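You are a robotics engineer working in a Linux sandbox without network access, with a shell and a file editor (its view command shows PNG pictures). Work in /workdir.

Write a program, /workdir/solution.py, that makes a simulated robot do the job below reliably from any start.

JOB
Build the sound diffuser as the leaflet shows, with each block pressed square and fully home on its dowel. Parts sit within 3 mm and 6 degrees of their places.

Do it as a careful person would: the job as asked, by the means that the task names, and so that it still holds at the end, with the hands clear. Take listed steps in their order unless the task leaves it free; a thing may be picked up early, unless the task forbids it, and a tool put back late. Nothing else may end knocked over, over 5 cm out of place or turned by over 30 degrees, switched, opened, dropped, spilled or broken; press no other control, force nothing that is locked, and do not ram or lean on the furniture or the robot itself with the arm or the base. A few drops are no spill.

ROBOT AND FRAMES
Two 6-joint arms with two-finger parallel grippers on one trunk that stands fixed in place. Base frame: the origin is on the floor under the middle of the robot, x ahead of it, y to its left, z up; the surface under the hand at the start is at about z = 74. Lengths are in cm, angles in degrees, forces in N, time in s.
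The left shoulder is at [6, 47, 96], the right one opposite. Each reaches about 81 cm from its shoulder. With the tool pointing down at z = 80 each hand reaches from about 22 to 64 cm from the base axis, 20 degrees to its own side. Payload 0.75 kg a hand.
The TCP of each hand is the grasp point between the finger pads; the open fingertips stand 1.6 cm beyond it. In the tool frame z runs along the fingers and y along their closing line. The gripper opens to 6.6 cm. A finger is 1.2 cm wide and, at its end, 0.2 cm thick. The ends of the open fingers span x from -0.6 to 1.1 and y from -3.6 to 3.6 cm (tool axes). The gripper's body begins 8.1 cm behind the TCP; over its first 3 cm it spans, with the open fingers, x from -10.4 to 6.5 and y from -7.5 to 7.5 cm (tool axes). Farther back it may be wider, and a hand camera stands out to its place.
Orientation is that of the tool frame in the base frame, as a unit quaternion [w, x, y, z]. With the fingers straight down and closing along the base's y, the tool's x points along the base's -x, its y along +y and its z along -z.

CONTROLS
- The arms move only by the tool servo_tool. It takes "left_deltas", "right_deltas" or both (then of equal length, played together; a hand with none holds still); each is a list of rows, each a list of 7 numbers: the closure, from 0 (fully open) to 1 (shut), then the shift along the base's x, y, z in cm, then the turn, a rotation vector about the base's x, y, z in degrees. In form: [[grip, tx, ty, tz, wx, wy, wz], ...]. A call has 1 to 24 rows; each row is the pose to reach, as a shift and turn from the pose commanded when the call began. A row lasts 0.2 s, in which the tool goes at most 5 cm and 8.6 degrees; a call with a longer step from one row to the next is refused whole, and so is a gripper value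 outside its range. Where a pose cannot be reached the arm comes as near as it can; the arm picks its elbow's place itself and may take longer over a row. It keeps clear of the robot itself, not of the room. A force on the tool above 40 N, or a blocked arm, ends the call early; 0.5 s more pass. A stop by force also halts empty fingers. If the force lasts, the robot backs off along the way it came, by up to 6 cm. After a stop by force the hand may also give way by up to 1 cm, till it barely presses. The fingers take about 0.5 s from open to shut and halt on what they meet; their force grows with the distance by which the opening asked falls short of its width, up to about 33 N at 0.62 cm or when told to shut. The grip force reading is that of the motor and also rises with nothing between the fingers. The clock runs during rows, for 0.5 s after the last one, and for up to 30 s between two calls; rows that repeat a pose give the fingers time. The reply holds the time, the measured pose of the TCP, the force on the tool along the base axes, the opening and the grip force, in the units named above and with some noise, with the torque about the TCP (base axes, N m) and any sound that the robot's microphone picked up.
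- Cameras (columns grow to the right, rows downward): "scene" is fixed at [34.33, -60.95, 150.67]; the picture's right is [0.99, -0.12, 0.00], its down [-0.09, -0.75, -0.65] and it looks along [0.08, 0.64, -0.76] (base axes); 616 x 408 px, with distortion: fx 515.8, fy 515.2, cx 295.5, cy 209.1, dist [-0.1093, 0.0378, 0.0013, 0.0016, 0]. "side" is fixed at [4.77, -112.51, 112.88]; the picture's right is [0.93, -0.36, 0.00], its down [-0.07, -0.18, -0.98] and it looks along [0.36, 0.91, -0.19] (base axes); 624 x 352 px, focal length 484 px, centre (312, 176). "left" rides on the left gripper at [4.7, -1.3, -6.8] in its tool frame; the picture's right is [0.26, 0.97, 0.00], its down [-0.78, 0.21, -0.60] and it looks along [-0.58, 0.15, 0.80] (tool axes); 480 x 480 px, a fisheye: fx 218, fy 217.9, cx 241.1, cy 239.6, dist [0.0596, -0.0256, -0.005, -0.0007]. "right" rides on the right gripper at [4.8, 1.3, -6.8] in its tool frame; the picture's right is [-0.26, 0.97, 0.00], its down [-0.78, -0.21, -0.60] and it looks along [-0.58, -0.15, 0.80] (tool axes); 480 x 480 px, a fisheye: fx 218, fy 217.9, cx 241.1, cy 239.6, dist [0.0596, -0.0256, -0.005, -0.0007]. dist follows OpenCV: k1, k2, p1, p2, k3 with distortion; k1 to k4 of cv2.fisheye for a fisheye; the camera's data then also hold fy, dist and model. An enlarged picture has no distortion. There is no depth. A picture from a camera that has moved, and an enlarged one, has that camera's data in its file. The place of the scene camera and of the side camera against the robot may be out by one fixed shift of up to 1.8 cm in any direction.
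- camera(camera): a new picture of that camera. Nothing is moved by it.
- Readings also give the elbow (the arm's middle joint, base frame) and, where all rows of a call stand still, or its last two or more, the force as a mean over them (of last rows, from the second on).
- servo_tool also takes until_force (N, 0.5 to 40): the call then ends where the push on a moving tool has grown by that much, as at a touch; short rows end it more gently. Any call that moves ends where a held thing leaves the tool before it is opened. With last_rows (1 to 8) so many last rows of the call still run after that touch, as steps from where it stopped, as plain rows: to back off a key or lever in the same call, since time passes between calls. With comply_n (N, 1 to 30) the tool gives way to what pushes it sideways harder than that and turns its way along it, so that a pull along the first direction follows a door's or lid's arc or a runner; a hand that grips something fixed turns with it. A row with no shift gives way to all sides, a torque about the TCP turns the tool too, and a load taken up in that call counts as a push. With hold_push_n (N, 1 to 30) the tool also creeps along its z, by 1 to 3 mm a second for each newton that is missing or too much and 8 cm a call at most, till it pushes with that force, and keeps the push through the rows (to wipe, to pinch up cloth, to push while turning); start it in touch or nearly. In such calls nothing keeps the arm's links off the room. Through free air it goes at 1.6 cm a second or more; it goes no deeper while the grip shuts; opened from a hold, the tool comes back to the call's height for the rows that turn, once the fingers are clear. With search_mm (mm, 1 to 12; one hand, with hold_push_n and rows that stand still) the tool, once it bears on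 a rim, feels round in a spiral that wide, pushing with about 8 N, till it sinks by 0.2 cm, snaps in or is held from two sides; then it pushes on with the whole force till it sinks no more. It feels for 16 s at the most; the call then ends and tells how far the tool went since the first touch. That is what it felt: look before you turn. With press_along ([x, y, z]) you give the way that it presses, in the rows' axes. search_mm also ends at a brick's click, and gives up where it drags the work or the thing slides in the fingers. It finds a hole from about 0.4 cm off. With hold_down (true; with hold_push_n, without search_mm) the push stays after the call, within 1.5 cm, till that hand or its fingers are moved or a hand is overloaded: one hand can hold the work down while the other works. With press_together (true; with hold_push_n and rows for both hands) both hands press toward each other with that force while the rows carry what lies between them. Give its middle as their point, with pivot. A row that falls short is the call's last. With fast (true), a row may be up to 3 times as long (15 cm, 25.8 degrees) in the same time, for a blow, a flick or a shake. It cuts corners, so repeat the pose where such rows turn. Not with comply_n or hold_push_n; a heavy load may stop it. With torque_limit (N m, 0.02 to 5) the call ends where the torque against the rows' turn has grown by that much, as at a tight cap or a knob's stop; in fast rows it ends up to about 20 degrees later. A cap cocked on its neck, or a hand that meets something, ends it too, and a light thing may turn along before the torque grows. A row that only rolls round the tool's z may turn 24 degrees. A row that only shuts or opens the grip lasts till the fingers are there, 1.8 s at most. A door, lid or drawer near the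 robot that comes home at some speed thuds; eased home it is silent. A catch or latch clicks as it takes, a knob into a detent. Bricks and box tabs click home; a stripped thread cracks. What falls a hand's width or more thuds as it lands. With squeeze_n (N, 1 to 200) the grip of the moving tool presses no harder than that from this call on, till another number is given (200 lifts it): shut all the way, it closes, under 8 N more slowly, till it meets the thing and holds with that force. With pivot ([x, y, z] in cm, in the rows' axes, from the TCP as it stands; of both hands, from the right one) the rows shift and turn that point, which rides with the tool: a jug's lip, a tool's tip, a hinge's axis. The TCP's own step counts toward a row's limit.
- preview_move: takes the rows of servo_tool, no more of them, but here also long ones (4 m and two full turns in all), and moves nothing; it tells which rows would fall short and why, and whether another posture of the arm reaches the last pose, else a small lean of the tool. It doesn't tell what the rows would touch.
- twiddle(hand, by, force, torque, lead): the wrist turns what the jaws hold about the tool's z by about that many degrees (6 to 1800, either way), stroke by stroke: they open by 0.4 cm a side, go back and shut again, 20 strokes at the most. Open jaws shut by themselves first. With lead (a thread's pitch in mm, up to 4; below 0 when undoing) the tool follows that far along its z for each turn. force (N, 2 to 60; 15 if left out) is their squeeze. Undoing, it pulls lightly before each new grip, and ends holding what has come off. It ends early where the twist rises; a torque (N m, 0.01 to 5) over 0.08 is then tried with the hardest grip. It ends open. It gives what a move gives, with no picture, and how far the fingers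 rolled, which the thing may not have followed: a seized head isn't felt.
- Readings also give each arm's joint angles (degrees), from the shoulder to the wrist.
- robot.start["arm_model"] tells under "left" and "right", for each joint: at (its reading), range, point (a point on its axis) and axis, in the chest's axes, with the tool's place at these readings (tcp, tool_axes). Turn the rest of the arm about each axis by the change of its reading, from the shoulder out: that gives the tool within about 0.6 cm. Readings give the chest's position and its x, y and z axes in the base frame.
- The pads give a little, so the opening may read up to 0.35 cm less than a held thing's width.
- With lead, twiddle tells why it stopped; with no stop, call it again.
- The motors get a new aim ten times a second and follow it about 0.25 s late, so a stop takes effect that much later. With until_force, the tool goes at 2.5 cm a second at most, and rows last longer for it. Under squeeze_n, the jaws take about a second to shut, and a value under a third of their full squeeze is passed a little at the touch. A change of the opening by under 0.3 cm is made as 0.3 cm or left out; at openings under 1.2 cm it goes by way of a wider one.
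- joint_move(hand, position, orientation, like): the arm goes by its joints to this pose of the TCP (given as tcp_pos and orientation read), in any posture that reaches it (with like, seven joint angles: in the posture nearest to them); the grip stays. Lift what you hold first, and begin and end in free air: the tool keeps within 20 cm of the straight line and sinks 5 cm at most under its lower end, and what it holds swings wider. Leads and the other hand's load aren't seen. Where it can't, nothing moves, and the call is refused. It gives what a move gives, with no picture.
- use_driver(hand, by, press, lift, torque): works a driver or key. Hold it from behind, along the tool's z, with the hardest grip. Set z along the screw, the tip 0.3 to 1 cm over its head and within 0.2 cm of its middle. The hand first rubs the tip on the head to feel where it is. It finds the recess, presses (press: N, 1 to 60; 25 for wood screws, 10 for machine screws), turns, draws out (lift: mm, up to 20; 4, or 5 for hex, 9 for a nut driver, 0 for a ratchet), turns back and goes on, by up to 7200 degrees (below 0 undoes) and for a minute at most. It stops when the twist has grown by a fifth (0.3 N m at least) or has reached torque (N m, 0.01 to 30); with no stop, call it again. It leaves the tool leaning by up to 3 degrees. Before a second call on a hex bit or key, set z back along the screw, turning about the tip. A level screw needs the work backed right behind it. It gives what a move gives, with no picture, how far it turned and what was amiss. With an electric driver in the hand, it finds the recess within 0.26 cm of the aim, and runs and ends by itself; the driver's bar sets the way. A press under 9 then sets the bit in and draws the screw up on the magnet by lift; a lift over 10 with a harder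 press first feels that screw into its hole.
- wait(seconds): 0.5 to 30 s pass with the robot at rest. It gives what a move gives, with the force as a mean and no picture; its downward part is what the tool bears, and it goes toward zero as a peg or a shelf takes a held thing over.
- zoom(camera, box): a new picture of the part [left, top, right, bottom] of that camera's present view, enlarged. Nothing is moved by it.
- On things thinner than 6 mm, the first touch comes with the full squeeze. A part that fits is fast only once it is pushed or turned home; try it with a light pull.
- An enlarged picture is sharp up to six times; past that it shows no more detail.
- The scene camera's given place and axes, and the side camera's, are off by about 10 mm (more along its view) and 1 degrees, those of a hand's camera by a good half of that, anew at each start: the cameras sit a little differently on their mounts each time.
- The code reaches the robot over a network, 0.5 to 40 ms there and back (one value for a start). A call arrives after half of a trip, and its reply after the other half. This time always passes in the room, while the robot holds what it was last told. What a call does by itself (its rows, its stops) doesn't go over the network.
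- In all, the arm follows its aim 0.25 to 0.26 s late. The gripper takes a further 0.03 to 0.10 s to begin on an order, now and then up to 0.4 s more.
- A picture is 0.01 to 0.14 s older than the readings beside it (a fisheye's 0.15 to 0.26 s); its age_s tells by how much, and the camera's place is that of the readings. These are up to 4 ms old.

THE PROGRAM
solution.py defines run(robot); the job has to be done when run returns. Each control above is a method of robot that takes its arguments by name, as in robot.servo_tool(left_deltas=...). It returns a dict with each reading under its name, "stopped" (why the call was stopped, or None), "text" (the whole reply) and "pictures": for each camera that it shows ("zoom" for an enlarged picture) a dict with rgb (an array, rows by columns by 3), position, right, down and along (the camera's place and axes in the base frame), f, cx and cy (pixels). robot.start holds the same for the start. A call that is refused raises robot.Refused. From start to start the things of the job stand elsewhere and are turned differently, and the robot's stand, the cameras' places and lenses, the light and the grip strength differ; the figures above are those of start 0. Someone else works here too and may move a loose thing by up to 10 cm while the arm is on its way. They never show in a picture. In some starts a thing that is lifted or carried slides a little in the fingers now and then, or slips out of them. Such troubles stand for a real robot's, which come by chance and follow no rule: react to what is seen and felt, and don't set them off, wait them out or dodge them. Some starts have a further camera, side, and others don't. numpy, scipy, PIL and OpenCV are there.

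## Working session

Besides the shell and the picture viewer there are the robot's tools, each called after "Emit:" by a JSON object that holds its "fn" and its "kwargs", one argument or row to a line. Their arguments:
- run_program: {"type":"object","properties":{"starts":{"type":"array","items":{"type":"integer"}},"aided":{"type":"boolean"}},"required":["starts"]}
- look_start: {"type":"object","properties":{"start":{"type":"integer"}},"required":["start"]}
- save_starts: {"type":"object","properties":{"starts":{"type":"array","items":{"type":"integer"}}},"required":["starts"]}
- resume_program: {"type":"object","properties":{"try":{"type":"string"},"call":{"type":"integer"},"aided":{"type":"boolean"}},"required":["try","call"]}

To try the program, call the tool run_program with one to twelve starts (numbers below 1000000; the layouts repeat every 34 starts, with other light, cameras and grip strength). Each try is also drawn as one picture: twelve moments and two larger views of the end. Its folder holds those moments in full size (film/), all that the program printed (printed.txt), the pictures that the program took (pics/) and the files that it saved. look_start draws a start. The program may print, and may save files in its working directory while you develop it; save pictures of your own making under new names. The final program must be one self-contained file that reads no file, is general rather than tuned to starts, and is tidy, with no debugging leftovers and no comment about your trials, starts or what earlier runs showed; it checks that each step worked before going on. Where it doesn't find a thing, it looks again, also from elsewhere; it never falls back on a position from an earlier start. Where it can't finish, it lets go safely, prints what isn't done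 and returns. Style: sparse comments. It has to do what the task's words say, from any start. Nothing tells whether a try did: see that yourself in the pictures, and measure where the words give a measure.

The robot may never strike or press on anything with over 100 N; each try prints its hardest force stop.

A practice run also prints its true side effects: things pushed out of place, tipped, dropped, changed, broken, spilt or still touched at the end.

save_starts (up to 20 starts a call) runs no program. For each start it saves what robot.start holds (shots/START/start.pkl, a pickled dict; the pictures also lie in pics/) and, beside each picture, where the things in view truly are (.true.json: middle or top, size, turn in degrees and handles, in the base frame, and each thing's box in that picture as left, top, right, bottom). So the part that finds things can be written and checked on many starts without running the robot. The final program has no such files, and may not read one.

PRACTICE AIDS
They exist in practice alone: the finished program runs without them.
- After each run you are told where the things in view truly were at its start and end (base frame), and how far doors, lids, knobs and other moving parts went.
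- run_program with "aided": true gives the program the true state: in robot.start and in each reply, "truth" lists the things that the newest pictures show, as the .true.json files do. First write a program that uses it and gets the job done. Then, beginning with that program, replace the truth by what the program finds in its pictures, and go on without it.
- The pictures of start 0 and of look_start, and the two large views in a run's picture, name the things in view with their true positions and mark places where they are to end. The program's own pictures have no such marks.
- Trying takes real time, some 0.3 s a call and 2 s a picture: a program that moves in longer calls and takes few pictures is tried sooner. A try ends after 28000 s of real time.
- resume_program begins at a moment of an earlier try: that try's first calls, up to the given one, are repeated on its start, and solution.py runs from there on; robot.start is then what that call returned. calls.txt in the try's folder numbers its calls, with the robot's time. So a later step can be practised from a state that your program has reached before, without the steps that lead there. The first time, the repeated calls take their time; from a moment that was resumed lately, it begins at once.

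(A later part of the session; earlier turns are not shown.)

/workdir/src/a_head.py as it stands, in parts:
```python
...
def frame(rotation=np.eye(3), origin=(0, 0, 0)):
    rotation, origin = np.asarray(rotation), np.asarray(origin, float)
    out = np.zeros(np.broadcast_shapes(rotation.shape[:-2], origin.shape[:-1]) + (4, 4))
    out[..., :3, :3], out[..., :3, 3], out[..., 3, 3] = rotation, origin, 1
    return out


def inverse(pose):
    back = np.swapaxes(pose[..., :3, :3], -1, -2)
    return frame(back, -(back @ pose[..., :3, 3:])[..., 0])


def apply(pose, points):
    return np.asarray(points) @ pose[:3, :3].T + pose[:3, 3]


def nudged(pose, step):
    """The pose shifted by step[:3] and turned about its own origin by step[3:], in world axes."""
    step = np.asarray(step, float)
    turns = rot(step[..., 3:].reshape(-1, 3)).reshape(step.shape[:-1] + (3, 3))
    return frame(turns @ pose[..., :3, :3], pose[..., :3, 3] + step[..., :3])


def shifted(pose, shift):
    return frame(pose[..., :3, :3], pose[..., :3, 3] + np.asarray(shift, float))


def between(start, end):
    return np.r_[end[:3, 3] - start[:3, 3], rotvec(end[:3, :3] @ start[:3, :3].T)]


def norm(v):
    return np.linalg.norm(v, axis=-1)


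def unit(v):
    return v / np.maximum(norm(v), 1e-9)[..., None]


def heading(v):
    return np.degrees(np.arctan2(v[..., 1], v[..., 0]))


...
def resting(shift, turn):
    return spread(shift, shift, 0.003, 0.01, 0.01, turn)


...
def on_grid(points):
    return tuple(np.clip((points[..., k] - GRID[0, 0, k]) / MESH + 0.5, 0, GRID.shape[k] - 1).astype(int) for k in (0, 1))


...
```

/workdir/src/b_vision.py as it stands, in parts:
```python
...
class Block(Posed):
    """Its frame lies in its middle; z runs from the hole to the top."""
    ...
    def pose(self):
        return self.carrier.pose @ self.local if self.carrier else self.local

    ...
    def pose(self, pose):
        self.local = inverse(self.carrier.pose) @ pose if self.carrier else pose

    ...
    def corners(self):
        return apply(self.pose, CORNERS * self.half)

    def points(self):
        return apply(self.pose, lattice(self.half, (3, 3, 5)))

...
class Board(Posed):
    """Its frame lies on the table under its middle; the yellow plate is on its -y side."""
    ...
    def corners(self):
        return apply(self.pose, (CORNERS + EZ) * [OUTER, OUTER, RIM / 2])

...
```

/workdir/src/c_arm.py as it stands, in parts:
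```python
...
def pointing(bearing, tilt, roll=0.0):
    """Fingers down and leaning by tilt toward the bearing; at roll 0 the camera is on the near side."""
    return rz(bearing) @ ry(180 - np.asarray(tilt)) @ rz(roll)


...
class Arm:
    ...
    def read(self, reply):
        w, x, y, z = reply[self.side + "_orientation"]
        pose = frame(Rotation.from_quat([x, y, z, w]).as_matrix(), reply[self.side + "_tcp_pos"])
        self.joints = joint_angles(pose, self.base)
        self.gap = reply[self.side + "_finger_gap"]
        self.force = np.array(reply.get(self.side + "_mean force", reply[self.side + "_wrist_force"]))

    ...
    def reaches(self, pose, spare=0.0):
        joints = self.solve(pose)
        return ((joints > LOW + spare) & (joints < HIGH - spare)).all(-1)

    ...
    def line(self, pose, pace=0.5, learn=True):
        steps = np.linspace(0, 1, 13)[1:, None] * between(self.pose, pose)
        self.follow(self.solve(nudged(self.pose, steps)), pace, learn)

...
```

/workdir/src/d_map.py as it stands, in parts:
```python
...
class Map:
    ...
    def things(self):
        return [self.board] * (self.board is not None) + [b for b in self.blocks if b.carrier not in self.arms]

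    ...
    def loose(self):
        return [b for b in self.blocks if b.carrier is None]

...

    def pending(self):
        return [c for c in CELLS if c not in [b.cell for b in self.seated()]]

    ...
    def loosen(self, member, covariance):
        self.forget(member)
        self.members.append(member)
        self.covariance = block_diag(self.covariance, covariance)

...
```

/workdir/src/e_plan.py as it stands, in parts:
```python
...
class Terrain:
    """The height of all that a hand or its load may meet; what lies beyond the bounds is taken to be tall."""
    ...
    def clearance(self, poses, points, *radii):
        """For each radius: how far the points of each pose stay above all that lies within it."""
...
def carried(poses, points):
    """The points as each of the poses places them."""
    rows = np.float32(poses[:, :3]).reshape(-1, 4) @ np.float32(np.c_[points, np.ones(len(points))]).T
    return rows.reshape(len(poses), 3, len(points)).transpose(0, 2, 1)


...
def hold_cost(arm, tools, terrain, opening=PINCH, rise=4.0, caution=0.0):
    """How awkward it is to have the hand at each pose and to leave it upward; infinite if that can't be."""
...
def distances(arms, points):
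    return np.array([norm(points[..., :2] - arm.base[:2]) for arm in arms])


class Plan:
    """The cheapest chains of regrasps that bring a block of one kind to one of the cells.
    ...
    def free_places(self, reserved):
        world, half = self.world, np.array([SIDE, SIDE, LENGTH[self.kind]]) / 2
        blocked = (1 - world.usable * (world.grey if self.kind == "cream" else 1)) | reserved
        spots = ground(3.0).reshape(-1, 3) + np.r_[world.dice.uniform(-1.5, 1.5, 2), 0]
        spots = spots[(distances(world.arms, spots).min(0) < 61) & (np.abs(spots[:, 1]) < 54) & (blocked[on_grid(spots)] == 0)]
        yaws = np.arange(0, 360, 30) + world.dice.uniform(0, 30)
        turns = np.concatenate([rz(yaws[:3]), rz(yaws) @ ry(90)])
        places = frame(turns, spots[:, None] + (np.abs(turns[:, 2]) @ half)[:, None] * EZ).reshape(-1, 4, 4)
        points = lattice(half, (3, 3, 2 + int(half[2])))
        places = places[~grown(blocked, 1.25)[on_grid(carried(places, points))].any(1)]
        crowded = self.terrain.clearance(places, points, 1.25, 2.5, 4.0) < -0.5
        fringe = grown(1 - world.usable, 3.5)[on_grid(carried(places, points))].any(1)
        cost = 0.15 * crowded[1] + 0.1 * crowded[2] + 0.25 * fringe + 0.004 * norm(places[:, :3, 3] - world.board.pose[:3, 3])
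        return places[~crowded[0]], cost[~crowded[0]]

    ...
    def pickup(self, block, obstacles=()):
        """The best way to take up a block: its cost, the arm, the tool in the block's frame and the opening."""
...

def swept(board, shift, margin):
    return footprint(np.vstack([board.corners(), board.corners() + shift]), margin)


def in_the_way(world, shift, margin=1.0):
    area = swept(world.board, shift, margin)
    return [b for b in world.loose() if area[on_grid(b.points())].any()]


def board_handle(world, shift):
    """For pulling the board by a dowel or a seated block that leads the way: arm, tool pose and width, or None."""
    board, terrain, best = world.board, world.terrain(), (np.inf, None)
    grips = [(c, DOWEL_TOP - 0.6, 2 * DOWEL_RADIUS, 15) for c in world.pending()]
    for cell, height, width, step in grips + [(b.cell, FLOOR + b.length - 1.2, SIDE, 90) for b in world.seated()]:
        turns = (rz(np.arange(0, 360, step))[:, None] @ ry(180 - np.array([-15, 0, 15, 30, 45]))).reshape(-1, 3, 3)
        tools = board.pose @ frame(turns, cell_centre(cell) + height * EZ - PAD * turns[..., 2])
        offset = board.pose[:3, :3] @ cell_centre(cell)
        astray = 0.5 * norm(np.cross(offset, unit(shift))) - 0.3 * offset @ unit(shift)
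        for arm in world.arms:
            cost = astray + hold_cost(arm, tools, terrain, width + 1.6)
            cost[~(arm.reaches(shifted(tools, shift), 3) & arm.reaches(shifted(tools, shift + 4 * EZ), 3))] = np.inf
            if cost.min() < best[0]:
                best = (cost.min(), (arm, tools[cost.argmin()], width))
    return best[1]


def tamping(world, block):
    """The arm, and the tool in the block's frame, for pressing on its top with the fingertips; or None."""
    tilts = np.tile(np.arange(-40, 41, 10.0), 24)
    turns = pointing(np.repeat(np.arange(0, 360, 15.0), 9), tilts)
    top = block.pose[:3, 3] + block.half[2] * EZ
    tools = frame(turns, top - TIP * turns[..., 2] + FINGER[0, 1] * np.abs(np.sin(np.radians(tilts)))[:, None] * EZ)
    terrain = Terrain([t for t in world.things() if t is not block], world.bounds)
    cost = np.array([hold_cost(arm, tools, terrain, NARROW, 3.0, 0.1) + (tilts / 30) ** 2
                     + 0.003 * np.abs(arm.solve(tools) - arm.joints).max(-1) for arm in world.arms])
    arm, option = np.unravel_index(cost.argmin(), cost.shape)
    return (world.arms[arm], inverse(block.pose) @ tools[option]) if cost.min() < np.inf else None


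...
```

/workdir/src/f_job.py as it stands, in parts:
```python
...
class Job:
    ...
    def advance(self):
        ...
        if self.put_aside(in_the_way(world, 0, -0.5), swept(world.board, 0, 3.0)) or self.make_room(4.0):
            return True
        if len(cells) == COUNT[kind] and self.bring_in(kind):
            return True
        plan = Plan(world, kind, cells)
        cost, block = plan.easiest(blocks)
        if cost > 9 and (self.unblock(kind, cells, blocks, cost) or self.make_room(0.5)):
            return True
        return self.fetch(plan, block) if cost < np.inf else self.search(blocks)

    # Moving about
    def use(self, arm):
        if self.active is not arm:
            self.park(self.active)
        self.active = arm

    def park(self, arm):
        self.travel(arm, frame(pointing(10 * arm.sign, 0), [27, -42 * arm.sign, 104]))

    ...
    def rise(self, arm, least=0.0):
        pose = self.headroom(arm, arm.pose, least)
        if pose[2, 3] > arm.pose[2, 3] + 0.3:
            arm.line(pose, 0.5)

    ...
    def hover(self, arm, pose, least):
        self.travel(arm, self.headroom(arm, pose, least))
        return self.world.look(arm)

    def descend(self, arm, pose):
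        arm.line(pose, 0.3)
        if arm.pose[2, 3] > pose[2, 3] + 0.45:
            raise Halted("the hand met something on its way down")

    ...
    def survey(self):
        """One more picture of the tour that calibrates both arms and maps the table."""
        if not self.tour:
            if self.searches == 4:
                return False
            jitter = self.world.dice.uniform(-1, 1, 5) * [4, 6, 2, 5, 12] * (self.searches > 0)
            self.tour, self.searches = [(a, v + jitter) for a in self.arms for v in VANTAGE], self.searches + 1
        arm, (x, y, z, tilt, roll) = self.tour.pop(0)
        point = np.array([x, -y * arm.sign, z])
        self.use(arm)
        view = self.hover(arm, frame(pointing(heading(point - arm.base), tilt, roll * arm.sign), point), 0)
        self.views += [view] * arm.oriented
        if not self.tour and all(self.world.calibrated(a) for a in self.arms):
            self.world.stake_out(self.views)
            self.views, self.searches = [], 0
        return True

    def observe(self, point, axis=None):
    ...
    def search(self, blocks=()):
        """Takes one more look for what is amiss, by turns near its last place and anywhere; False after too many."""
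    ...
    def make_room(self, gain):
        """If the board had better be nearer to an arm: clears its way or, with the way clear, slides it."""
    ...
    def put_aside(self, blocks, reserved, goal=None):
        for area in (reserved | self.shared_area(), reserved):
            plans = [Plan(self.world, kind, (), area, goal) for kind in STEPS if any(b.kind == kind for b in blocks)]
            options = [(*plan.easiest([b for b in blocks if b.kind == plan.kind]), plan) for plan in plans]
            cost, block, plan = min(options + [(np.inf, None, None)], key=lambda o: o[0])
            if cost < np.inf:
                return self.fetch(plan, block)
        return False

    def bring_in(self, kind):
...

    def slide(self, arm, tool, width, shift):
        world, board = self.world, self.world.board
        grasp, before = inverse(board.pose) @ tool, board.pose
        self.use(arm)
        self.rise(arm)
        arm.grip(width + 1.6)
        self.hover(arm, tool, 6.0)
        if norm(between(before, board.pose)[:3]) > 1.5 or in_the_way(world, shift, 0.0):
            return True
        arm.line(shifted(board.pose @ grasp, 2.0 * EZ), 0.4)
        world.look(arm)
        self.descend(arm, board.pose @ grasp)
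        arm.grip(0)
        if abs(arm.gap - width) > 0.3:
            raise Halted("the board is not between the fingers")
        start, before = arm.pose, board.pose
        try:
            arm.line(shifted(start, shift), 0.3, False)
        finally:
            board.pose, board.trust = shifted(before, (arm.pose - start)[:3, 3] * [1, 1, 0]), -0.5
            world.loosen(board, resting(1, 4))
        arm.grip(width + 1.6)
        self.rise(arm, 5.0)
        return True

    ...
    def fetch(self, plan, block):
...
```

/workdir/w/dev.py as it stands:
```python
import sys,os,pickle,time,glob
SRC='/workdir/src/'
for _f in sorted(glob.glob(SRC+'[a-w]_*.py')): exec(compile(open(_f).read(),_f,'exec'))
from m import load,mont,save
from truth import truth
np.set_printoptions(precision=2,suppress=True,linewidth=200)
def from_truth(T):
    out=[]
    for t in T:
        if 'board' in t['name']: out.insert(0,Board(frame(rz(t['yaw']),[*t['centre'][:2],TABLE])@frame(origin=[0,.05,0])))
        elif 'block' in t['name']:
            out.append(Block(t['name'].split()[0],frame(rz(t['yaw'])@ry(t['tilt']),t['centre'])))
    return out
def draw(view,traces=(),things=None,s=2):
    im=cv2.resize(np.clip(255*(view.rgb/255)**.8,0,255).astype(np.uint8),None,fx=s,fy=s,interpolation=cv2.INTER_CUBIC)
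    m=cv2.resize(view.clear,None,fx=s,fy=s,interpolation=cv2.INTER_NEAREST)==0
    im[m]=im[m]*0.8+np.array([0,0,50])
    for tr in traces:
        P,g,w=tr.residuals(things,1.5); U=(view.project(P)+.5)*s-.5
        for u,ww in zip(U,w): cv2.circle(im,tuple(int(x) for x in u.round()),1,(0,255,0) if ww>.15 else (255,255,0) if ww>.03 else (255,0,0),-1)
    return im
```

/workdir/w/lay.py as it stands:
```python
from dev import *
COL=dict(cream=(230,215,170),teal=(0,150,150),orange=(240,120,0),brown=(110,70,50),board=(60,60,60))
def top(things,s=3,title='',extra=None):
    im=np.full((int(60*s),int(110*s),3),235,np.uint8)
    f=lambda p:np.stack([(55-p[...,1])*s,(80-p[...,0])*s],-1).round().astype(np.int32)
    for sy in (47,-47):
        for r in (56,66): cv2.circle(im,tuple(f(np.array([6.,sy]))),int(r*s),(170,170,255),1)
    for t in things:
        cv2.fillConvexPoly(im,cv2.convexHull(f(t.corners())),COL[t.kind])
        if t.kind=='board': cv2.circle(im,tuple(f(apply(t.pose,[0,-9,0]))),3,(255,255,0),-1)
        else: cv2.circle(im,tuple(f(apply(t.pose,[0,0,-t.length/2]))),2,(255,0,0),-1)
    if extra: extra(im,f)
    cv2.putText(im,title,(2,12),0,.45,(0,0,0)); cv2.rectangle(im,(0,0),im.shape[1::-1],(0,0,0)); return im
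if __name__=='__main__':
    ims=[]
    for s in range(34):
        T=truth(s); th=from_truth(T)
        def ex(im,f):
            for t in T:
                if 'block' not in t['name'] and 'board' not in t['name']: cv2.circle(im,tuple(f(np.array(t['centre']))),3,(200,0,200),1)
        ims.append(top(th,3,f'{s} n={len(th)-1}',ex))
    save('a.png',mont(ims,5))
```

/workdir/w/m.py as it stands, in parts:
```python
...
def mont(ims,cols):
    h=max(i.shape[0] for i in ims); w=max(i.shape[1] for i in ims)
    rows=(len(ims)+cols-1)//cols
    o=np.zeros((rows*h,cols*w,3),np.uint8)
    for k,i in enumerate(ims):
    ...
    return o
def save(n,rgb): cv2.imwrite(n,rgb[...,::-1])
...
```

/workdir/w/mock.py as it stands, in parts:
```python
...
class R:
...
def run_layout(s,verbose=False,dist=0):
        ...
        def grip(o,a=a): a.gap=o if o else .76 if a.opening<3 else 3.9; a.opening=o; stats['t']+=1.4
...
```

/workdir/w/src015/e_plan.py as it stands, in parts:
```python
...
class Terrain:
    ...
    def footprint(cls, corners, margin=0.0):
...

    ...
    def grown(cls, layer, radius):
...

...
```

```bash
                if norm(arm.force) > FIRM:
                    break
                force += min(FIRM + 2 - norm(arm.force), 10)
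            firm = norm(arm.force) > FIRM - 5
            self.rise(arm, 4.5)
            arm.grip(PINCH)
            view = world.look(arm)
            if block not in world.blocks or not firm or view.support[block][1] < 0.5:
                return True
        error = between(seat_pose(block.kind, cell), squared_up(inverse(world.board.pose) @ block.pose))
        home = norm(error[:3]) < 0.25 and norm(error[3:]) < 5
        if home or not choice:
            world.forget(block)
            block.carrier, block.cell, block.trust = world.board, cell, 2.5
            block.local = frame(rz(error[5])) @ frame() if False else nudged(seat_pose(block.kind, cell), error * [0, 0, 0, 0, 0, 1])
            self.unsure += [cell] * (not home)
        return True

    def recover(self, trouble):
        arm = self.active
        try:
            if arm.load and not arm.holds():
                block, arm.load = arm.load, None
                self.world.drop(block)
            if not arm.load and arm.opening == 0:
                arm.grip(min(OPEN, max(arm.gap + 1.2, 2.6)))
            self.rise(arm, 3.0)
            self.world.look(arm)
        except self.troubles:
            pass

    def finish(self):
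        """Puts down what is still held and takes the hand out of the way."""
        arm, self.errand = self.active, ()
        for _ in range(6):
            try:
                if not arm.load:
                    return self.park(arm)
                if not self.deliver(arm):
                    arm.line(shifted(arm.pose, -self.world.terrain().clearance(arm.pose[None], hand_points(arm), 0)[0, 0] * EZ))
                    self.release(arm, resting(1, 10))
            except self.troubles as trouble:
                self.recover(trouble)


def levels(world, cell):
    """The heights at which a block passes its neighbours' tops and the dowel's, each with a shift away from them."""
    away = {}
    for other in world.seated():
        step = (cell_centre(cell) - cell_centre(other.cell))[:2] / PITCH
        if norm(step) < 1.5:
            away[other.length] = away.get(other.length, 0) + step / norm(step) ** 4
    return [(h, 0.16 * np.clip(2 * away[h], -1, 1)) for h in sorted(away, reverse=True)] + [(DOWEL_TOP - FLOOR, np.zeros(2))]


def squared(local):
    """The pose in the tool frame that a block takes once the pads lie flat on two of its sides."""
    sides = np.vstack([local[:3, :2].T, -local[:3, :2].T])
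    side = sides[sides[:, 1].argmax()]
    turn = rot(unit(np.cross(side, EY)) * np.degrees(np.arccos(min(side[1], 1))))
    middle = turn @ (local[:3, 3] - PAD * EZ) + PAD * EZ
    return frame(turn @ local[:3, :3], middle * [1, 0, 1])


def squared_up(pose):
    """The same upright block, described by the frame that is turned least."""
    options = np.concatenate([pose @ SPINS, pose @ frame(rx(180)) @ SPINS])
    return options[np.trace(options, axis1=1, axis2=2).argmax()]


def run(robot):
    job = Job(robot)
    try:
        job.build()
    finally:
        job.finish()
    for label, cells in (("no block is seated in", job.world.pending()), ("the block may not be fully home in", job.unsure)):
        if cells:
            print("Not done:", label, ", ".join(f"row {r + 1} column {c + 1}" for r, c in cells))
E
python - <<'E'
s=open('f_job.py').read()
s=s.replace("frame(rz(error[5])) @ frame() if False else nudged","nudged")
open('f_job.py','w').write(s)
s=open('c_arm.py').read()
s=s.replace("OPEN, PINCH = 6.6, 5.0  # openings: in full, and for going round a block","OPEN, PINCH, NARROW = 6.6, 5.0, 1.6  # openings: in full, for going round a block and for pressing on one")
open('c_arm.py','w').write(s)
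s=open('b_vision.py').read()
s=s.replace('''        self.cell, self.failures, self.presses = None, [], 0
''','''        self.cell, self.failures = None, []
        self.presses = self.peeks = self.stuck = 0
''')
s=s.replace('''    def boxes(self):
        return [(self.pose, self.half)]
''','''    def setbacks(self, poses, turns=False):
        """A cost for each pose near which something has failed with this block."""
        tried = np.reshape(self.failures, (-1, 1, 4, 4))
        near = norm((tried - poses)[..., :3, 3]) < 4
        return 1.5 * (near & (not turns or norm((tried - poses)[..., :3, :3]).sum(-1) < 0.7)).sum(0)

    def boxes(self):
        return [(self.pose, self.half)]
''')
s=s.replace('''    for pose in poses[np.argsort(-outline_gain(view, kind, poses, free))[:200:20]]:''','''    for pose in [*poses[np.argsort(-outline_gain(view, kind, poses, free))[:200:20]], *seats]:''')
s=s.replace("def find_stray(view, kind, known, area, dice):","def find_stray(view, kind, known, area, seats, dice):")
s=s.replace("for one block that has come to lie any way on top of other things.","for one block that is at one of the seats or has come to lie any way on other things.")
open('b_vision.py','w').write(s)
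s=open('d_map.py').read()
s=s.replace('''                found += [(*f, spread(2, 2, 2, 15, 15, 15)) for f in find_stray(view, kind, known, self.area, self.dice)]
''','''                seats = [self.board.pose @ seat_pose(kind, (r, c)) for r, c in self.pending() if PLAN[r][c] == kind]
                strays = find_stray(view, kind, known, self.area, seats, self.dice)
                found += [(*f, spread(2, 2, 2, 15, 15, 15)) for f in strays]
''')
s=s.replace('''    def loose(self):''','''    def terrain(self):
        return Terrain(self.things(), self.bounds)

    def loose(self):''')
s=s.replace('''        self.lost.append(block.pose[:3, 3])
''','''        self.lost += [block.pose[:3, 3]] * block.proven
''')
s=s.replace('''            thing.trust = np.clip(thing.trust + vote, -1, 2.5)
''','''            thing.trust = np.clip(thing.trust + vote, -1, 2.5)
            thing.proven |= bool(thing.trust > 0.9)
''')
open('d_map.py','w').write(s)
s=open('b_vision.py').read()
s=s.replace('''    carrier = None

    def nudge''','''    carrier, proven = None, False

    def nudge''')
open('b_vision.py','w').write(s)
E
cat > ../w/mock.py <<'E'
from dev import *
from lay import top
class R:
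    class Refused(Exception): pass
def run_layout(s,verbose=False,dist=0):
    r=R(); r.start=load(s%34); T=from_truth(truth(s%34)); TT=truth(s%34); log=[]; stats=dict(t=0,minc=9); rng=np.random.default_rng(s)
    J=Job(r); W=J.world; W.dice=np.random.default_rng(s); J.troubles=()
    plug=[t for t in TT if t['name']=='green plug'][0]['centre']; x,y=GRID[...,0],GRID[...,1]
    def survey():
        W.board,W.blocks=T[0],T[1:]
        for t in T: t.trust=2.5; t.hole_odds=5
        own=np.max([footprint(t.corners(),.75) for t in T],0); far=max([60.0]+[t.corners()[:,0].max()+1.5 for t in T])
        W.usable=np.uint8((x>plug[0]-12.6)&(y<plug[1]-1.5)&(y>plug[1]-90)&(x<far)&(np.hypot(x-42,y+26)<36)|(x>plug[0]-12.6)&(y<plug[1]-1.5)&(y>-30)&(x<far))|own
        W.grey=np.uint8(y>plug[1]-62.5)|own; a=GRID[0,W.usable.any(0),1]; W.bounds=(a.min(),a.max(),far); return True
    J.survey=survey
    class V:
        @property
        def support(s): return {t:(50,1.) for t in W.things()}
    def look(a):
        if W.board: W.board.trust=2.5
        return V()
    W.look=look
    for a in J.arms:
        def follow(path,pace=1,learn=True,a=a):
            if ((path<LOW-.5)|(path>HIGH+.5)).any(): log.append('LIMIT %s'%np.flatnonzero(((path<LOW-.5)|(path>HIGH+.5)).any(0)))
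            if len(path)>20 and W.board:
                c=W.terrain().clearance(a.forward(path),hand_points(a),.5).min()
                if c<.7: log.append('CLOSE %.1f'%c)
            P=a.forward(np.vstack([a.joints,path])); tr=Rotation.from_matrix(P[1:,:3,:3]@P[:-1,:3,:3].transpose(0,2,1)).magnitude()
            stats['t']+=1.3+.23*np.maximum(norm(np.diff(P[:,:3,3],axis=0))/3.6,np.degrees(tr)/6.5).sum()/pace
            a.joints=np.clip(path[-1],LOW,HIGH)
        def grip(o,a=a): a.gap=o if o else .76 if a.opening<3 else 3.9; a.opening=o; stats['t']+=1.4
        def press(p,pt,f,sway=0,a=a): a.joints=a.solve(p); stats['t']+=1.5; a.force=np.array([0,0,f+8.])
        a.follow=follow; a.grip=grip; a.anchor=lambda:0; a.press=press
    f0,p0,s0,d0,u0,b0,se0=J.fetch,J.place,J.seat,J.slide,J.unblock,J.bring_in,J.search
    tilt=lambda t:'%.0f'%np.degrees(np.arccos(-t[2,2]))
    frames=[top(T,2.5,str(s))]
    def fetch(plan,b):
        if dist and rng.random()<.07:
            for k in range(30):
                p=nudged(b.pose,[*(rng.uniform(3,10)*rz(rng.uniform(0,360))[:2,0]),0,0,0,rng.uniform(-40,40)]); tw=Block(b.kind,p); fp=footprint(tw.corners(),.5)
                if (W.usable>=fp).all() and not any((footprint(t.corners())&fp).any() for t in W.things() if t is not b):
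                    b.pose=p; log.append('|MOVED%s(%d,%d)'%(b.kind[:2],*p[:2,3])); return True
        c,a,g,o=plan.pickup(b); log.append('|%s%s%s(%d,%d)c%.1f t%s%s'%('' if plan.cells else 'park ',a.side[0].upper(),b.kind[:2],*b.pose[:2,3],c,tilt(b.pose@g),' X' if o>6 else '')); r=f0(plan,b)
        if dist and a.load:
            k=6 if rng.random()<.1 else 1; b.local=nudged(b.local,rng.normal(size=6)*k*[.08,0,.08,0,.8,0])
        return r
    def place(a,p): log.append('>%s(%d,%d)t%s'%('up' if p[2,2]>.9 else 'ly',*p[:2,3],tilt(p@inverse(a.load.local)))); return p0(a,p)
    def seat(a,h,c): log.append('>S%d%d t%s'%(*c,tilt(h@inverse(a.load.local)))); return s0(a,h,c)
    def slide(a,t,w,sh): log.append('|SLIDE %s %s'%(a.side[0],sh[:2])); d0(a,t,w,sh); frames.append(top(W.things(),2.5,'')); return True
    def unblock(*k): log.append('|UNBLOCK'); return u0(*k)
    def bring(*k):
        r=b0(*k)
        if r: log.append('BROUGHT')
        return r
    def search(b=()):
        se0(b)
        if b: log.append('|SEARCH'); stats['minc']-=1
        return stats['minc']>6
    J.fetch,J.place,J.seat,J.slide,J.unblock,J.search,J.bring_in=fetch,place,seat,slide,unblock,search,bring
    t0=time.time(); J.build(); txt=' '.join(log)
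    print(s,'left',len(W.pending()),*['%s %d'%(n,txt.count(k)) for n,k in (('mv','>'),('park','park'),('X',' X'),('unb','UNB'),('br','BROU'),('lim','LIMIT'),('close','CLOSE')) if k in txt],'unsure'*len(J.unsure),'sim %.0f cpu %.0f'%(stats['t'],time.time()-t0),*[l[7:] for l in log if 'SLIDE' in l],flush=True)
    if verbose or W.pending(): print('  ',txt if verbose else txt[-400:])
    frames.append(top(W.things(),2.5,'end')); return frames
if __name__=='__main__':
    v='-v' in sys.argv
    for s in [int(x) for x in sys.argv[1:] if x[0]!='-']: fr=run_layout(s,v,'-d' in sys.argv); save(f'm{s}.png',mont(fr[:2]+fr[-1:],3))
E
cd ../w; export OMP_NUM_THREADS=1; python mock.py -v 0
```

```text
Traceback (most recent call last):
  File "/workdir/w/mock.py", line 67, in <module>
    for s in [int(x) for x in sys.argv[1:] if x[0]!='-']: fr=run_layout(s,v,'-d' in sys.argv); save(f'm{s}.png',mont(fr[:2]+fr[-1:],3))
                                                             ~~~~~~~~~~^^^^^^^^^^^^^^^^^^^^^^
  File "/workdir/w/mock.py", line 61, in run_layout
    t0=time.time(); J.build(); txt=' '.join(log)
                    ~~~~~~~^^
  File "/workdir/src/f_job.py", line 24, in build
    if not self.advance():
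           ~~~~~~~~~~~~^^
  File "/workdir/src/f_job.py", line 50, in advance
    if self.put_aside(in_the_way(world, 0, -0.5), swept(world.board, 0, 3.0)) or self.make_room(4.0):
                      ~~~~~~~~~~^^^^^^^^^^^^^^^^
  File "/workdir/src/e_plan.py", line 260, in in_the_way
    area = swept(world.board, shift, margin)
  File "/workdir/src/e_plan.py", line 256, in swept
    return footprint(np.vstack([board.corners(), board.corners() + shift]), margin)
  File "/workdir/src/a_head.py", line 152, in footprint
    return grown(mask, margin)
  File "/workdir/src/a_head.py", line 142, in grown
    return cv2.dilate(layer, cv2.getStructuringElement(cv2.MORPH_ELLIPSE, (2 * round(radius / MESH) + 1,) * 2))
                             ~~~~~~~~~~~~~~~~~~~~~~~~~^^^^^^^^^^^^^^^^^^^^^^^^^^^^^^^^^^^^^^^^^^^^^^^^^^^^^^^^
cv2.error: OpenCV(4.12.0) /io/opencv/modules/imgproc/src/filterengine.hpp:367: error: (-215:Assertion failed) anchor.inside(Rect(0, 0, ksize.width, ksize.height)) in function 'normalizeAnchor'
```

```bash
cd /workdir/src; python - <<'E'
s=open('f_job.py').read()
s=s.replace("self.put_aside(in_the_way(world, 0, -0.5), swept(world.board, 0, 3.0))","self.put_aside(world.strays(), swept(world.board, 0, 3.0))")
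open('f_job.py','w').write(s)
s=open('d_map.py').read()
s=s.replace('''    def pending(self):''','''    def strays(self):
        """The loose blocks that lie on the board."""
        local = inverse(self.board.pose)
        return [b for b in self.loose() if (np.abs(apply(local, b.points())[:, :2]).max(1) < OUTER - 0.5).any()]

    def pending(self):''')
open('d_map.py','w').write(s)
E
cd ../w; export OMP_NUM_THREADS=1; python mock.py -v 0 && { (python mock.py $(seq 1 2 33) > o1.txt 2>&1 &) ; timeout 500 python mock.py $(seq 2 2 32) > o2.txt 2>&1; sleep 20; cat o1.txt o2.txt; }
```

```text
0 left 4 mv 20 park 4 unb 3  sim 755 cpu 123
   |park Ror(32,3)c1.7 t0 >ly(31,-20)t0 |park Rcr(35,-10)c2.0 t0 >up(43,-23)t0 |park Lbr(36,12)c2.3 t30 >up(54,17)t60 |Rcr(43,-23)c0.4 t15 >S22 t15 |Lcr(38,23)c0.5 t15 >S30 t15 |Rcr(48,-17)c0.8 t15 >S03 t15 |Lcr(29,-10)c0.9 t30 >S11 t30 |Rte(50,-25)c1.9 t45 >S12 t45 |Lte(31,22)c2.2 t30 >up(43,14)t60 |Lte(43,14)c0.4 t15 >S20 t15 |Lte(60,23)c3.2 t30 >ly(34,14)t30 |Rte(34,14)c2.0 t45 >S33 t45 |Ror(31,-20)c2.1 t30 >up(48,-23)t60 |Ror(48,-23)c0.4 t15 >S23 t15 |Lor(47,24)c3.0 t15 >ly(33,10)t15 |park Lor(33,10)c0.9 t0 >ly(43,22)t0 |Lor(43,22)c2.0 t45 >up(45,15)t45 |Lor(45,15)c0.3 t15 >S31 t15 |Ror(41,-17)c3.3 t0 >ly(33,-11)t0 |Ror(33,-11)c2.2 t45 >S02 t45 |UNBLOCK |SEARCH |UNBLOCK |SEARCH |UNBLOCK |SEARCH
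Still running in the background as job /tmp/bash_jobs.1000/853a046cf5e1 (pid 4381).
```

```bash
cd /workdir/w; cat o1.txt o2.txt | cut -c1-330; ps aux | grep mock | head -5
```

```text
1 left 0 mv 31 park 5 X 2  sim 1217 cpu 25 r [-13.   0.]
3 left 0 mv 29 park 3 X 2  sim 1149 cpu 38 r [-12.  -6.]
5 left 0 mv 31 park 4 X 1 br 1  sim 1215 cpu 37 r [-12. -10.]
7 left 0 mv 29 park 3 X 2  sim 1186 cpu 35 r [-10.  -8.]
9 left 8 mv 10 park 1 unb 3  sim 428 cpu 14 r [-13.   0.]
   |park Rbr(31,-6)c1.0 t0 >ly(42,-44)t0 |Rcr(31,-25)c0.4 t15 >S22 t15 |SLIDE r [-13.   0.] |Lcr(29,8)c0.4 t15 >S11 t15 |Rcr(34,-34)c0.5 t15 >S03 t15 |Lcr(57,11)c0.6 t15 >S30 t15 |Rte(62,-30)c2.2 t30 >up(52,-47)t60 |Rte(52,-47)c0.4 t15 >S12 t15 |Rte(30,16)c3.6 t30 >ly(34,-24)t30 |Rte(34,-24)c2.0 t45 >up(34,-24)t45 |Rte(34,-24)c0
11 left 0 mv 29 park 5 X 1 unb 1 br 1  sim 1143 cpu 29 r [-12.  -7.]
13 left 0 mv 29 park 4  sim 1155 cpu 26 r [-16.   0.]
/workdir/w/mock.py:36: RuntimeWarning: invalid value encountered in arccos
  tilt=lambda t:'%.0f'%np.degrees(np.arccos(-t[2,2]))
15 left 0 mv 30 park 3 X 4 unb 3  sim 1168 cpu 33
17 left 0 mv 27 park 2 X 1  sim 1097 cpu 22 r [-13.   2.]
19 left 0 mv 29 park 2 X 1  sim 1107 cpu 30 l [-12.   1.]
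21 left 0 mv 32 park 9 X 2  sim 1239 cpu 24 l [-16. -17.]
23 left 0 mv 30 park 3 X 2  sim 1173 cpu 31 r [-13.   6.]
25 left 0 mv 33 park 7 X 1  sim 1246 cpu 30 r [-12.  -7.]
27 left 0 mv 31 park 6 X 2  sim 1221 cpu 26 l [-13. -14.]
29 left 8 mv 12 park 2 unb 3  sim 465 cpu 16 r [-13.   1.]
   t0 >ly(58,-49)t0 |Rcr(35,-27)c0.4 t15 >S11 t15 |SLIDE r [-13.   1.] |Rcr(34,-33)c0.4 t15 >S22 t15 |Lcr(43,13)c0.5 t15 >S30 t15 |Lcr(55,10)c1.8 t15 >up(32,4)t15 |Rcr(32,4)c0.5 t15 >S03 t15 |Lte(62,7)c2.3 t45 >up(43,13)t45 |Lte(43,13)c0.4 t15 >S20 t15 |Rte(51,-27)c3.0 t0 >ly(53,-18)t0 |Rte(53,-18)c2.0 t45 >up(34,-26)t45 |Rte(34
31 left 0 mv 24 park 2 X 1  sim 1013 cpu 19 r [-15.   2.]
33 left 0 mv 26 X 1  sim 1035 cpu 22
2 left 0 mv 29 park 3  sim 1155 cpu 25 r [-12.   0.]
4 left 0 mv 27 park 2 X 1  sim 1082 cpu 41 l [-13.   2.]
6 left 0 mv 31 park 4 X 1 br 1  sim 1213 cpu 44 r [-13.  -5.]
/workdir/w/mock.py:36: RuntimeWarning: invalid value encountered in arccos
  tilt=lambda t:'%.0f'%np.degrees(np.arccos(-t[2,2]))
8 left 0 mv 33 park 8 X 1  sim 1307 cpu 29 l [-14.   1.] r [  0. -14.]
10 left 0 mv 26 park 3  sim 1107 cpu 23 r [-13.   0.]
12 left 0 mv 27 park 3 X 2  sim 1095 cpu 33 r [-13.   5.]
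14 left 0 mv 31 park 6 X 1  sim 1183 cpu 26 r [-15.  -5.]
16 left 0 mv 31 park 3 X 2  sim 1219 cpu 33 l [-12.   2.]
18 left 0 mv 30 park 4  sim 1170 cpu 33 r [-9. -7.]
20 left 0 mv 28 park 2 X 2  sim 1115 cpu 31 l [-14.   1.]
22 left 0 mv 35 park 9  sim 1325 cpu 32 l [-15. -16.]
24 left 0 mv 29 park 2 X 2  sim 1181 cpu 28 l [-8. 14.]
26 left 0 mv 27 park 3 X 2 br 1  sim 1088 cpu 31 r [-13.   2.]
28 left 0 mv 29 park 3 X 3  sim 1147 cpu 27 r [-13.   0.]
30 left 0 mv 29 park 4 X 1  sim 1162 cpu 30 r [-13.  -6.]
32 left 0 mv 32 park 5 X 1  sim 1259 cpu 26 l [-12. -12.]
agent     4516  0.0  0.0   4320  2664 ?        S    03:22   0:00 grep mock
```

```bash
cd /workdir/w; export OMP_NUM_THREADS=1; cat > t1.py <<'E'
from mock import *
import mock
bs=board_slide; bh=board_handle
g=Job.make_room.__globals__
def b2(w,gain):
    r=bs(w,gain); print('slide',gain,r, r is not None and [(b.kind,b.pose[:2,3].round()) for b in in_the_way(w,r)]); return r
def h2(w,s):
    r=bh(w,s); print('handle',s,r and r[0].side); return r
g['board_slide']=b2; g['board_handle']=h2
a0=Job.advance; n=[0]
def adv(J):
    n[0]+=1
    return n[0]<12 and a0(J)
Job.advance=adv
run_layout(0)
E
python t1.py 2>&1 | cut -c1-250; python - <<'E'
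from m import *
save('a.png',mont([cv2.imread(f'm{s}.png')[...,::-1] for s in (0,9,29)],1))
E
```

```text
slide 4.0 [-13.   6.   0.] [('cream', array([ 36., -11.])), ('orange', array([32.,  3.])), ('orange', array([63.,  3.])), ('brown', array([36., 12.]))]
slide 4.0 [-13.   6.   0.] [('cream', array([ 36., -11.])), ('orange', array([63.,  3.])), ('brown', array([36., 12.]))]
slide 4.0 [-13.   6.   0.] [('orange', array([63.,  3.])), ('brown', array([36., 12.]))]
slide 4.0 [-13.   6.   0.] [('orange', array([63.,  3.]))]
slide 4.0 [-13.   6.   0.] [('orange', array([63.,  3.]))]
slide 4.0 [-13.   6.   0.] [('orange', array([63.,  3.]))]
slide 4.0 [-13.   6.   0.] [('orange', array([63.,  3.]))]
slide 4.0 [-13.   6.   0.] [('orange', array([63.,  3.]))]
slide 4.0 [-13.   6.   0.] [('orange', array([63.,  3.]))]
slide 4.0 [-13.   6.   0.] [('orange', array([63.,  3.]))]
slide 4.0 [-13.   6.   0.] [('orange', array([63.,  3.]))]
0 left 13 mv 4 park 3  sim 131 cpu 12
   |park Ror(32,3)c1.7 t0 >ly(31,-20)t0 |park Rcr(35,-10)c2.0 t0 >up(43,-23)t0 |park Lbr(36,12)c2.3 t30 >up(54,17)t60 |Rcr(43,-23)c0.4 t15 >S22 t15 |Lcr(38,23)c0.5 t15
```

View /workdir/w/a.png

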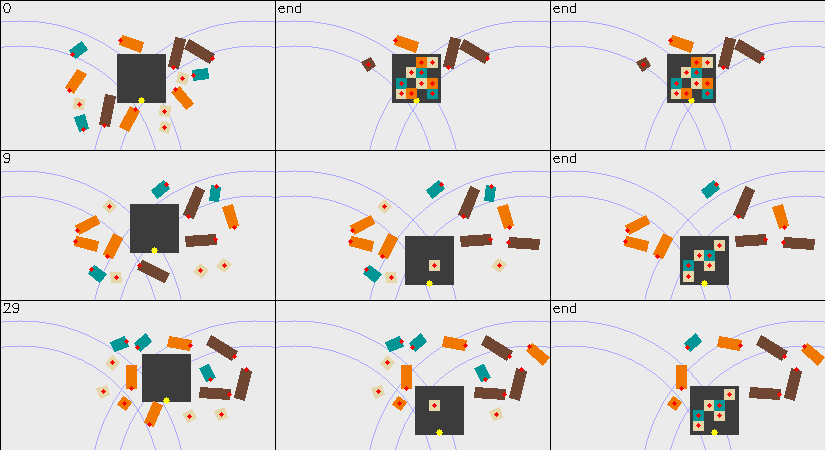

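```bash
cd /workdir/src; python - <<'E'
s=open('e_plan.py').read()
s=s.replace('''def swept(board, shift, margin):
    return footprint(np.vstack([board.corners(), board.corners() + shift]), margin)


def in_the_way(world, shift, margin=1.0):
    area = swept(world.board, shift, margin)
''','''def swept(board, shift, margin):
    return footprint(np.vstack([board.corners(), board.corners() + shift]), margin)


def in_the_way(world, shift, margin=1.0):
    lead = 2.0 * unit(shift)
    area = swept(Board(shifted(world.board.pose, lead)), shift - lead, margin)
''')
s=s.replace('''def tamping(world, block):
    """The arm, and the tool in the block's frame, for pressing on its top with the fingertips; or None."""
    tilts = np.tile(np.arange(-40, 41, 10.0), 24)
    turns = pointing(np.repeat(np.arange(0, 360, 15.0), 9), tilts)
    top = block.pose[:3, 3] + block.half[2] * EZ
    tools = frame(turns, top - TIP * turns[..., 2] + FINGER[0, 1] * np.abs(np.sin(np.radians(tilts)))[:, None] * EZ)
    terrain = Terrain([t for t in world.things() if t is not block], world.bounds)
    cost = np.array([hold_cost(arm, tools, terrain, NARROW, 3.0, 0.1) + (tilts / 30) ** 2
''','''def touching(point):
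    """Poses of the tool with the lowest edge of both fingertips at the point's height, and their tilts."""
    bearings, tilts = np.reshape(np.meshgrid(np.arange(0, 360, 15.0), np.arange(-60, 61, 10.0)), (2, -1))
    turns = pointing(bearings, tilts)
    return frame(turns, point - TIP * turns[..., 2] + FINGER[0, 1] * np.abs(turns[:, 2, :1]) * EZ), tilts


def nudging(plan, block):
    """A push on a side of the block that leaves it easier to take: arm, first pose, stroke and outcome; or None.

    The plan is one without that block.
    """
    world, best = plan.world, (np.inf, None)
    level = [k for k in range(3) if abs(block.pose[2, k]) < 0.2]
    sides = [(a, b, sign) for a, b in itertools.permutations(level, 2) for sign in (-1, 1)]
    for (a, b, sign), share in itertools.product(sides, (-0.7, 0, 0.7)):
        way, lever = -sign * block.pose[:3, a], share * block.half[b] * block.pose[:3, b]
        inertia, length = (block.half[a] ** 2 + block.half[b] ** 2) / 3, 2.0 + block.half[b] / 2
        step = np.r_[inertia * way, np.degrees(np.cross(lever, way))] * length / (inertia + lever @ lever)
        twin = Block(block.kind, nudged(block.pose, step))
        if not world.area[on_grid(twin.corners())].all() or plan.terrain.clearance(np.eye(4)[None], twin.points(), 0.25) < -1.5:
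            continue
        start = block.pose[:3, 3] + lever - (block.half[a] + 2.2) * way
        tools, stroke = touching(np.r_[start[:2], TABLE + 1.2])[0], (length + 1.4) * way
        before, after = (Terrain([*plan.things, t], world.bounds) for t in (block, twin))
        cost = np.array([hold_cost(arm, tools, before, NARROW) + hold_cost(arm, shifted(tools, stroke - 1.5 * way), after, NARROW)
                         + np.where(arm.reaches(shifted(tools, stroke)), 0, np.inf) for arm in world.arms])
        if cost.min() < np.inf:
            wrists = twin.pose[:3, 3] + np.outer([-17, 17], twin.pose[:3, 2])
            total = cost.min() + min(plan.pickup(twin, [twin])[0], 15) + 0.3 * distances(world.arms, wrists).min()
            arm, option = np.unravel_index(cost.argmin(), cost.shape)
            choice = (total + world.dice.uniform(), (world.arms[arm], tools[option], stroke, twin.pose))
            best = min(best, choice, key=lambda o: o[0])
    return best[1]


def tamping(world, block):
    """The arm, and the tool in the block's frame, for pressing on its top with the fingertips; or None."""
    tools, tilts = touching(block.pose[:3, 3] + block.half[2] * EZ)
    terrain = Terrain([t for t in world.things() if t is not block], world.bounds)
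    cost = np.array([hold_cost(arm, tools, terrain, NARROW, 3.0, 0.1) + (tilts / 30) ** 2
''')
open('e_plan.py','w').write(s)
s=open('f_job.py').read()
s=s.replace('''        return self.fetch(plan, block) if cost < np.inf else self.search(blocks)
''','''        if cost < np.inf:
            return self.fetch(plan, block)
        return any(self.nudge(b, cells) for b in blocks) or self.search(blocks)
''')
s=s.replace('''    def slide(self, arm, tool, width, shift):''','''    def nudge(self, block, cells):
        """Pushes a block that no hand can take as it lies."""
        world, before = self.world, block.pose
        choice = nudging(Plan(world, block.kind, cells, without=[block]), block)
        if not choice:
            return False
        arm, start, stroke, outcome = choice
        self.ready(arm, NARROW)
        self.hover(arm, start, 6.0)
        if block in world.blocks and norm(between(before, block.pose)[:3]) < 0.7:
            self.descend(arm, start)
            arm.line(shifted(start, stroke), 0.25, False)
            block.pose, block.trust = outcome, 0.5
            world.loosen(block, resting(1.5, 15))
            arm.line(shifted(start, 0.4 * stroke), 0.4)
            self.rise(arm, 6.0)
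            self.observe(outcome[:3, 3])
        return True

    def slide(self, arm, tool, width, shift):''')
s=s.replace('''    def park(self, arm):''','''    def ready(self, arm, opening):
        self.use(arm)
        self.rise(arm)
        arm.grip(opening)

    def park(self, arm):''')
s=s.replace('''        self.use(arm)
        self.rise(arm)
        arm.grip(width + 1.6)
        self.hover''','''        self.ready(arm, width + 1.6)
        self.hover''')
s=s.replace('''        self.use(arm)
        self.rise(arm)
        arm.grip(opening)
        if not unmoved''','''        self.ready(arm, opening)
        if not unmoved''')
s=s.replace('''            self.use(arm)
            self.rise(arm)
            arm.grip(NARROW)
''','''            self.ready(arm, NARROW)
''')
s=s.replace('''        self.use(arm)
        if not arm.load:
            self.rise(arm)
            arm.grip(max(arm.opening, PINCH))
''','''        self.ready(arm, 0 if arm.load else max(arm.opening, PINCH))
''')
open('f_job.py','w').write(s)
s=open('../w/mock.py').read()
s=s.replace("np.arccos(-t[2,2])","np.arccos(np.clip(-t[2,2],-1,1))")
s=s.replace("    J.fetch,J.place,","""    n0=J.nudge
    def nudge(b,c):
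        p=b.pose; r=n0(b,c); b.trust=2.5; log.append('|NUDGE%s(%d,%d) %s'%(b.kind[:2],*p[:2,3],r and between(p,b.pose)[[0,1,5]].round())); return r
    J.nudge=nudge
    J.fetch,J.place,""").replace("('br','BROU')","('br','BROU'),('nudge','NUDGE')")
open('../w/mock.py','w').write(s)
E
cd ../w; export OMP_NUM_THREADS=1; (python mock.py 0 29 > o1.txt 2>&1 &) ; python mock.py -v 9; sleep 30; cat o1.txt
```

```text
9 left 0 mv 30 park 1 X 1 unb 1 nudge 1  sim 1201 cpu 30 r [-13.   0.]
   |park Rbr(31,-6)c1.0 t0 >ly(42,-44)t0 |Rcr(31,-25)c0.4 t15 >S22 t15 |SLIDE r [-13.   0.] |Lcr(29,8)c0.4 t15 >S11 t15 |Rcr(34,-34)c0.5 t15 >S03 t15 |Lcr(57,11)c0.6 t15 >S30 t15 |Rte(62,-30)c2.2 t30 >up(52,-47)t60 |Rte(52,-47)c0.4 t15 >S12 t15 |Rte(30,16)c3.6 t30 >ly(34,-24)t30 |Rte(34,-24)c2.0 t45 >up(34,-24)t45 |Rte(34,-24)c0.4 t15 >S20 t15 |UNBLOCK |NUDGEte(64,-9) [ 1. -2. 38.] |Rte(65,-10)c3.8 t47 X >up(51,-12)t45 |Rte(51,-12)c0.4 t15 >S33 t15 |Lor(42,20)c2.4 t30 >up(33,17)t60 |Lor(33,17)c0.4 t15 >S10 t15 |Ror(53,-37)c3.0 t0 >ly(35,-27)t0 |Ror(35,-27)c2.0 t45 >up(34,-24)t45 |Ror(34,-24)c0.4 t15 >S02 t15 |Lor(50,20)c3.2 t0 >ly(50,16)t0 |Lor(50,16)c2.1 t45 >up(54,10)t45 |Lor(54,10)c0.4 t15 >S31 t15 |Lor(41,10)c3.5 t15 >ly(36,13)t15 |Lor(36,13)c2.3 t45 >up(33,10)t45 |Ror(33,10)c0.4 t15 >S23 t15 |Rbr(42,-44)c2.0 t45 >up(32,-23)t45 |Rbr(32,-23)c0.4 t15 >S01 t15 |Rbr(44,-25)c2.5 t30 >up(51,-11)t60 |Rbr(51,-11)c0.4 t15 >S13 t15 |Rbr(59,-22)c3.0 t15 >ly(36,-26)t15 |Rbr(36,-26)c2.0 t45 >up(53,-9)t45 |Rbr(53,-9)c0.4 t15 >S21 t15
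0 left 0 mv 30 park 3 X 1  sim 1185 cpu 35 r [-13.   6.]
29 left 8 mv 12 park 2 unb 3 nudge 3  sim 467 cpu 15 r [-13.   1.]
   ] |Rcr(34,-33)c0.4 t15 >S22 t15 |Lcr(43,13)c0.5 t15 >S30 t15 |Lcr(55,10)c1.8 t15 >up(32,4)t15 |Rcr(32,4)c0.5 t15 >S03 t15 |Lte(62,7)c2.3 t45 >up(43,13)t45 |Lte(43,13)c0.4 t15 >S20 t15 |Rte(51,-27)c3.0 t0 >ly(53,-18)t0 |Rte(53,-18)c2.0 t45 >up(34,-26)t45 |Rte(34,-26)c0.4 t15 >S12 t15 |UNBLOCK |NUDGEte(63,-2) False |SEARCH |UNBLOCK |NUDGEte(63,-2) False |SEARCH |UNBLOCK |NUDGEte(63,-2) False |SEARCH
```

```bash
cd /workdir/w; export OMP_NUM_THREADS=1; sed -i 's/run_layout(0)/run_layout(9)/; s/n\[0\]<12/n[0]<7/' t1.py; python t1.py | cut -c1-200; cat > t2.py <<'E'
from mock import *
g=Job.make_room.__globals__; n0=g['nudging']
def n1(plan,block):
    W=plan.world; print(block.pose[:3,3],heading(block.pose[:3,2]),W.bounds,[(b.kind,b.pose[:2,3].round()) for b in W.loose()])
    for a in range(3):
      for sg in (-1,1):
        if abs(block.pose[2,a])>.2: continue
        way=-sg*block.pose[:3,a]; st=block.pose[:3,3]-(block.half[a]+2.2)*way; tools=touching(np.r_[st[:2],TABLE+1.2])[0]
        T=Terrain([*plan.things,block],W.bounds)
        print(way,st,[(arm.reaches(tools).sum(),arm.reaches(shifted(tools,4.9*way)).sum(),np.isfinite(hold_cost(arm,tools,T,NARROW)).sum()) for arm in W.arms])
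    raise SystemExit
g['nudging']=n1
run_layout(29)
E
python t2.py
```

```text
slide 4.0 [-13.   0.   0.] [('brown', array([32., -6.]))]
slide 4.0 [-13.   0.   0.] []
handle [-13.   0.   0.] None
handle [-6.5  0.   0. ] None
9 left 13 mv 2 park 1  sim 64 cpu 2
   |park Rbr(31,-6)c1.0 t0 >ly(42,-44)t0 |Rcr(31,-25)c0.4 t15 >S22 t15
[63.2 -2.  76. ] -47.0 (np.float64(-61.75), np.float64(18.75), np.float64(68.20870248342584)) [('teal', array([63., -2.])), ('orange', array([ 58., -50.])), ('orange', array([ 63., -17.])), ('orange', array([39.,  5.])), ('orange', array([49.,  3.])), ('brown', array([ 43., -31.])), ('brown', array([ 61., -34.])), ('brown', array([ 46., -42.]))]
[0.73 0.68 0.  ] [60.13 -4.86 76.  ] [(np.int64(34), np.int64(4), np.int64(21)), (np.int64(0), np.int64(0), np.int64(0))]
[-0.73 -0.68 -0.  ] [66.27  0.86 76.  ] [(np.int64(0), np.int64(16), np.int64(0)), (np.int64(0), np.int64(0), np.int64(0))]
[ 0.68 -0.73  0.  ] [59.65  1.8  76.  ] [(np.int64(8), np.int64(6), np.int64(0)), (np.int64(23), np.int64(0), np.int64(4))]
[-0.68  0.73 -0.  ] [66.75 -5.8  76.  ] [(np.int64(6), np.int64(6), np.int64(0)), (np.int64(0), np.int64(0), np.int64(0))]
```

```bash
cd /workdir/src; python - <<'E'
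s=open('e_plan.py').read()
s=s.replace("(c, DOWEL_TOP - 0.6, 2 * DOWEL_RADIUS, 15)","(c, DOWEL_TOP - 0.3, 2 * DOWEL_RADIUS, 15)")
s=s.replace("for (a, b, sign), share in itertools.product(sides, (-0.7, 0, 0.7)):","for (a, b, sign), share, size in itertools.product(sides, (-0.7, 0, 0.7), (0.55, 1.0)):")
s=s.replace("/ 3, 2.0 + block.half[b] / 2","/ 3, size * (2.0 + block.half[b] / 2)")
s=s.replace("touching(np.r_[start[:2], TABLE + 1.2])[0], (length + 1.4) * way","touching(np.r_[start[:2], TABLE + 2.0])[0], (length + 1.5) * way")
s=s.replace('''        fringe = grown(1 - world.usable, 3.5)[on_grid(carried(places, points))].any(1)
        cost = 0.15 * crowded[1] + 0.1 * crowded[2] + 0.25 * fringe + 0.004''','''        room = MESH * cv2.distanceTransform(world.usable, cv2.DIST_L2, 3)[on_grid(carried(places, points))].min(1)
        fringe = np.maximum(1 - room / (2 * (places[:, 2, 3] - TABLE) + 1), 0)
        cost = 0.15 * crowded[1] + 0.1 * crowded[2] + 0.6 * fringe + 0.004''')
open('e_plan.py','w').write(s)
E
cd ../w; export OMP_NUM_THREADS=1; (python mock.py 0 24 > o1.txt 2>&1 &) ; python mock.py 29 9; cat o1.txt
```

```text
29 left 0 mv 28 park 2 X 1 unb 1 nudge 1  sim 1193 cpu 24 r [-13.   1.]
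9 left 0 mv 29 park 1 X 1 unb 1 nudge 1  sim 1180 cpu 28 r [-13.   0.]
0 left 0 mv 30 park 3 X 2  sim 1154 cpu 33 r [-13.   6.]
```

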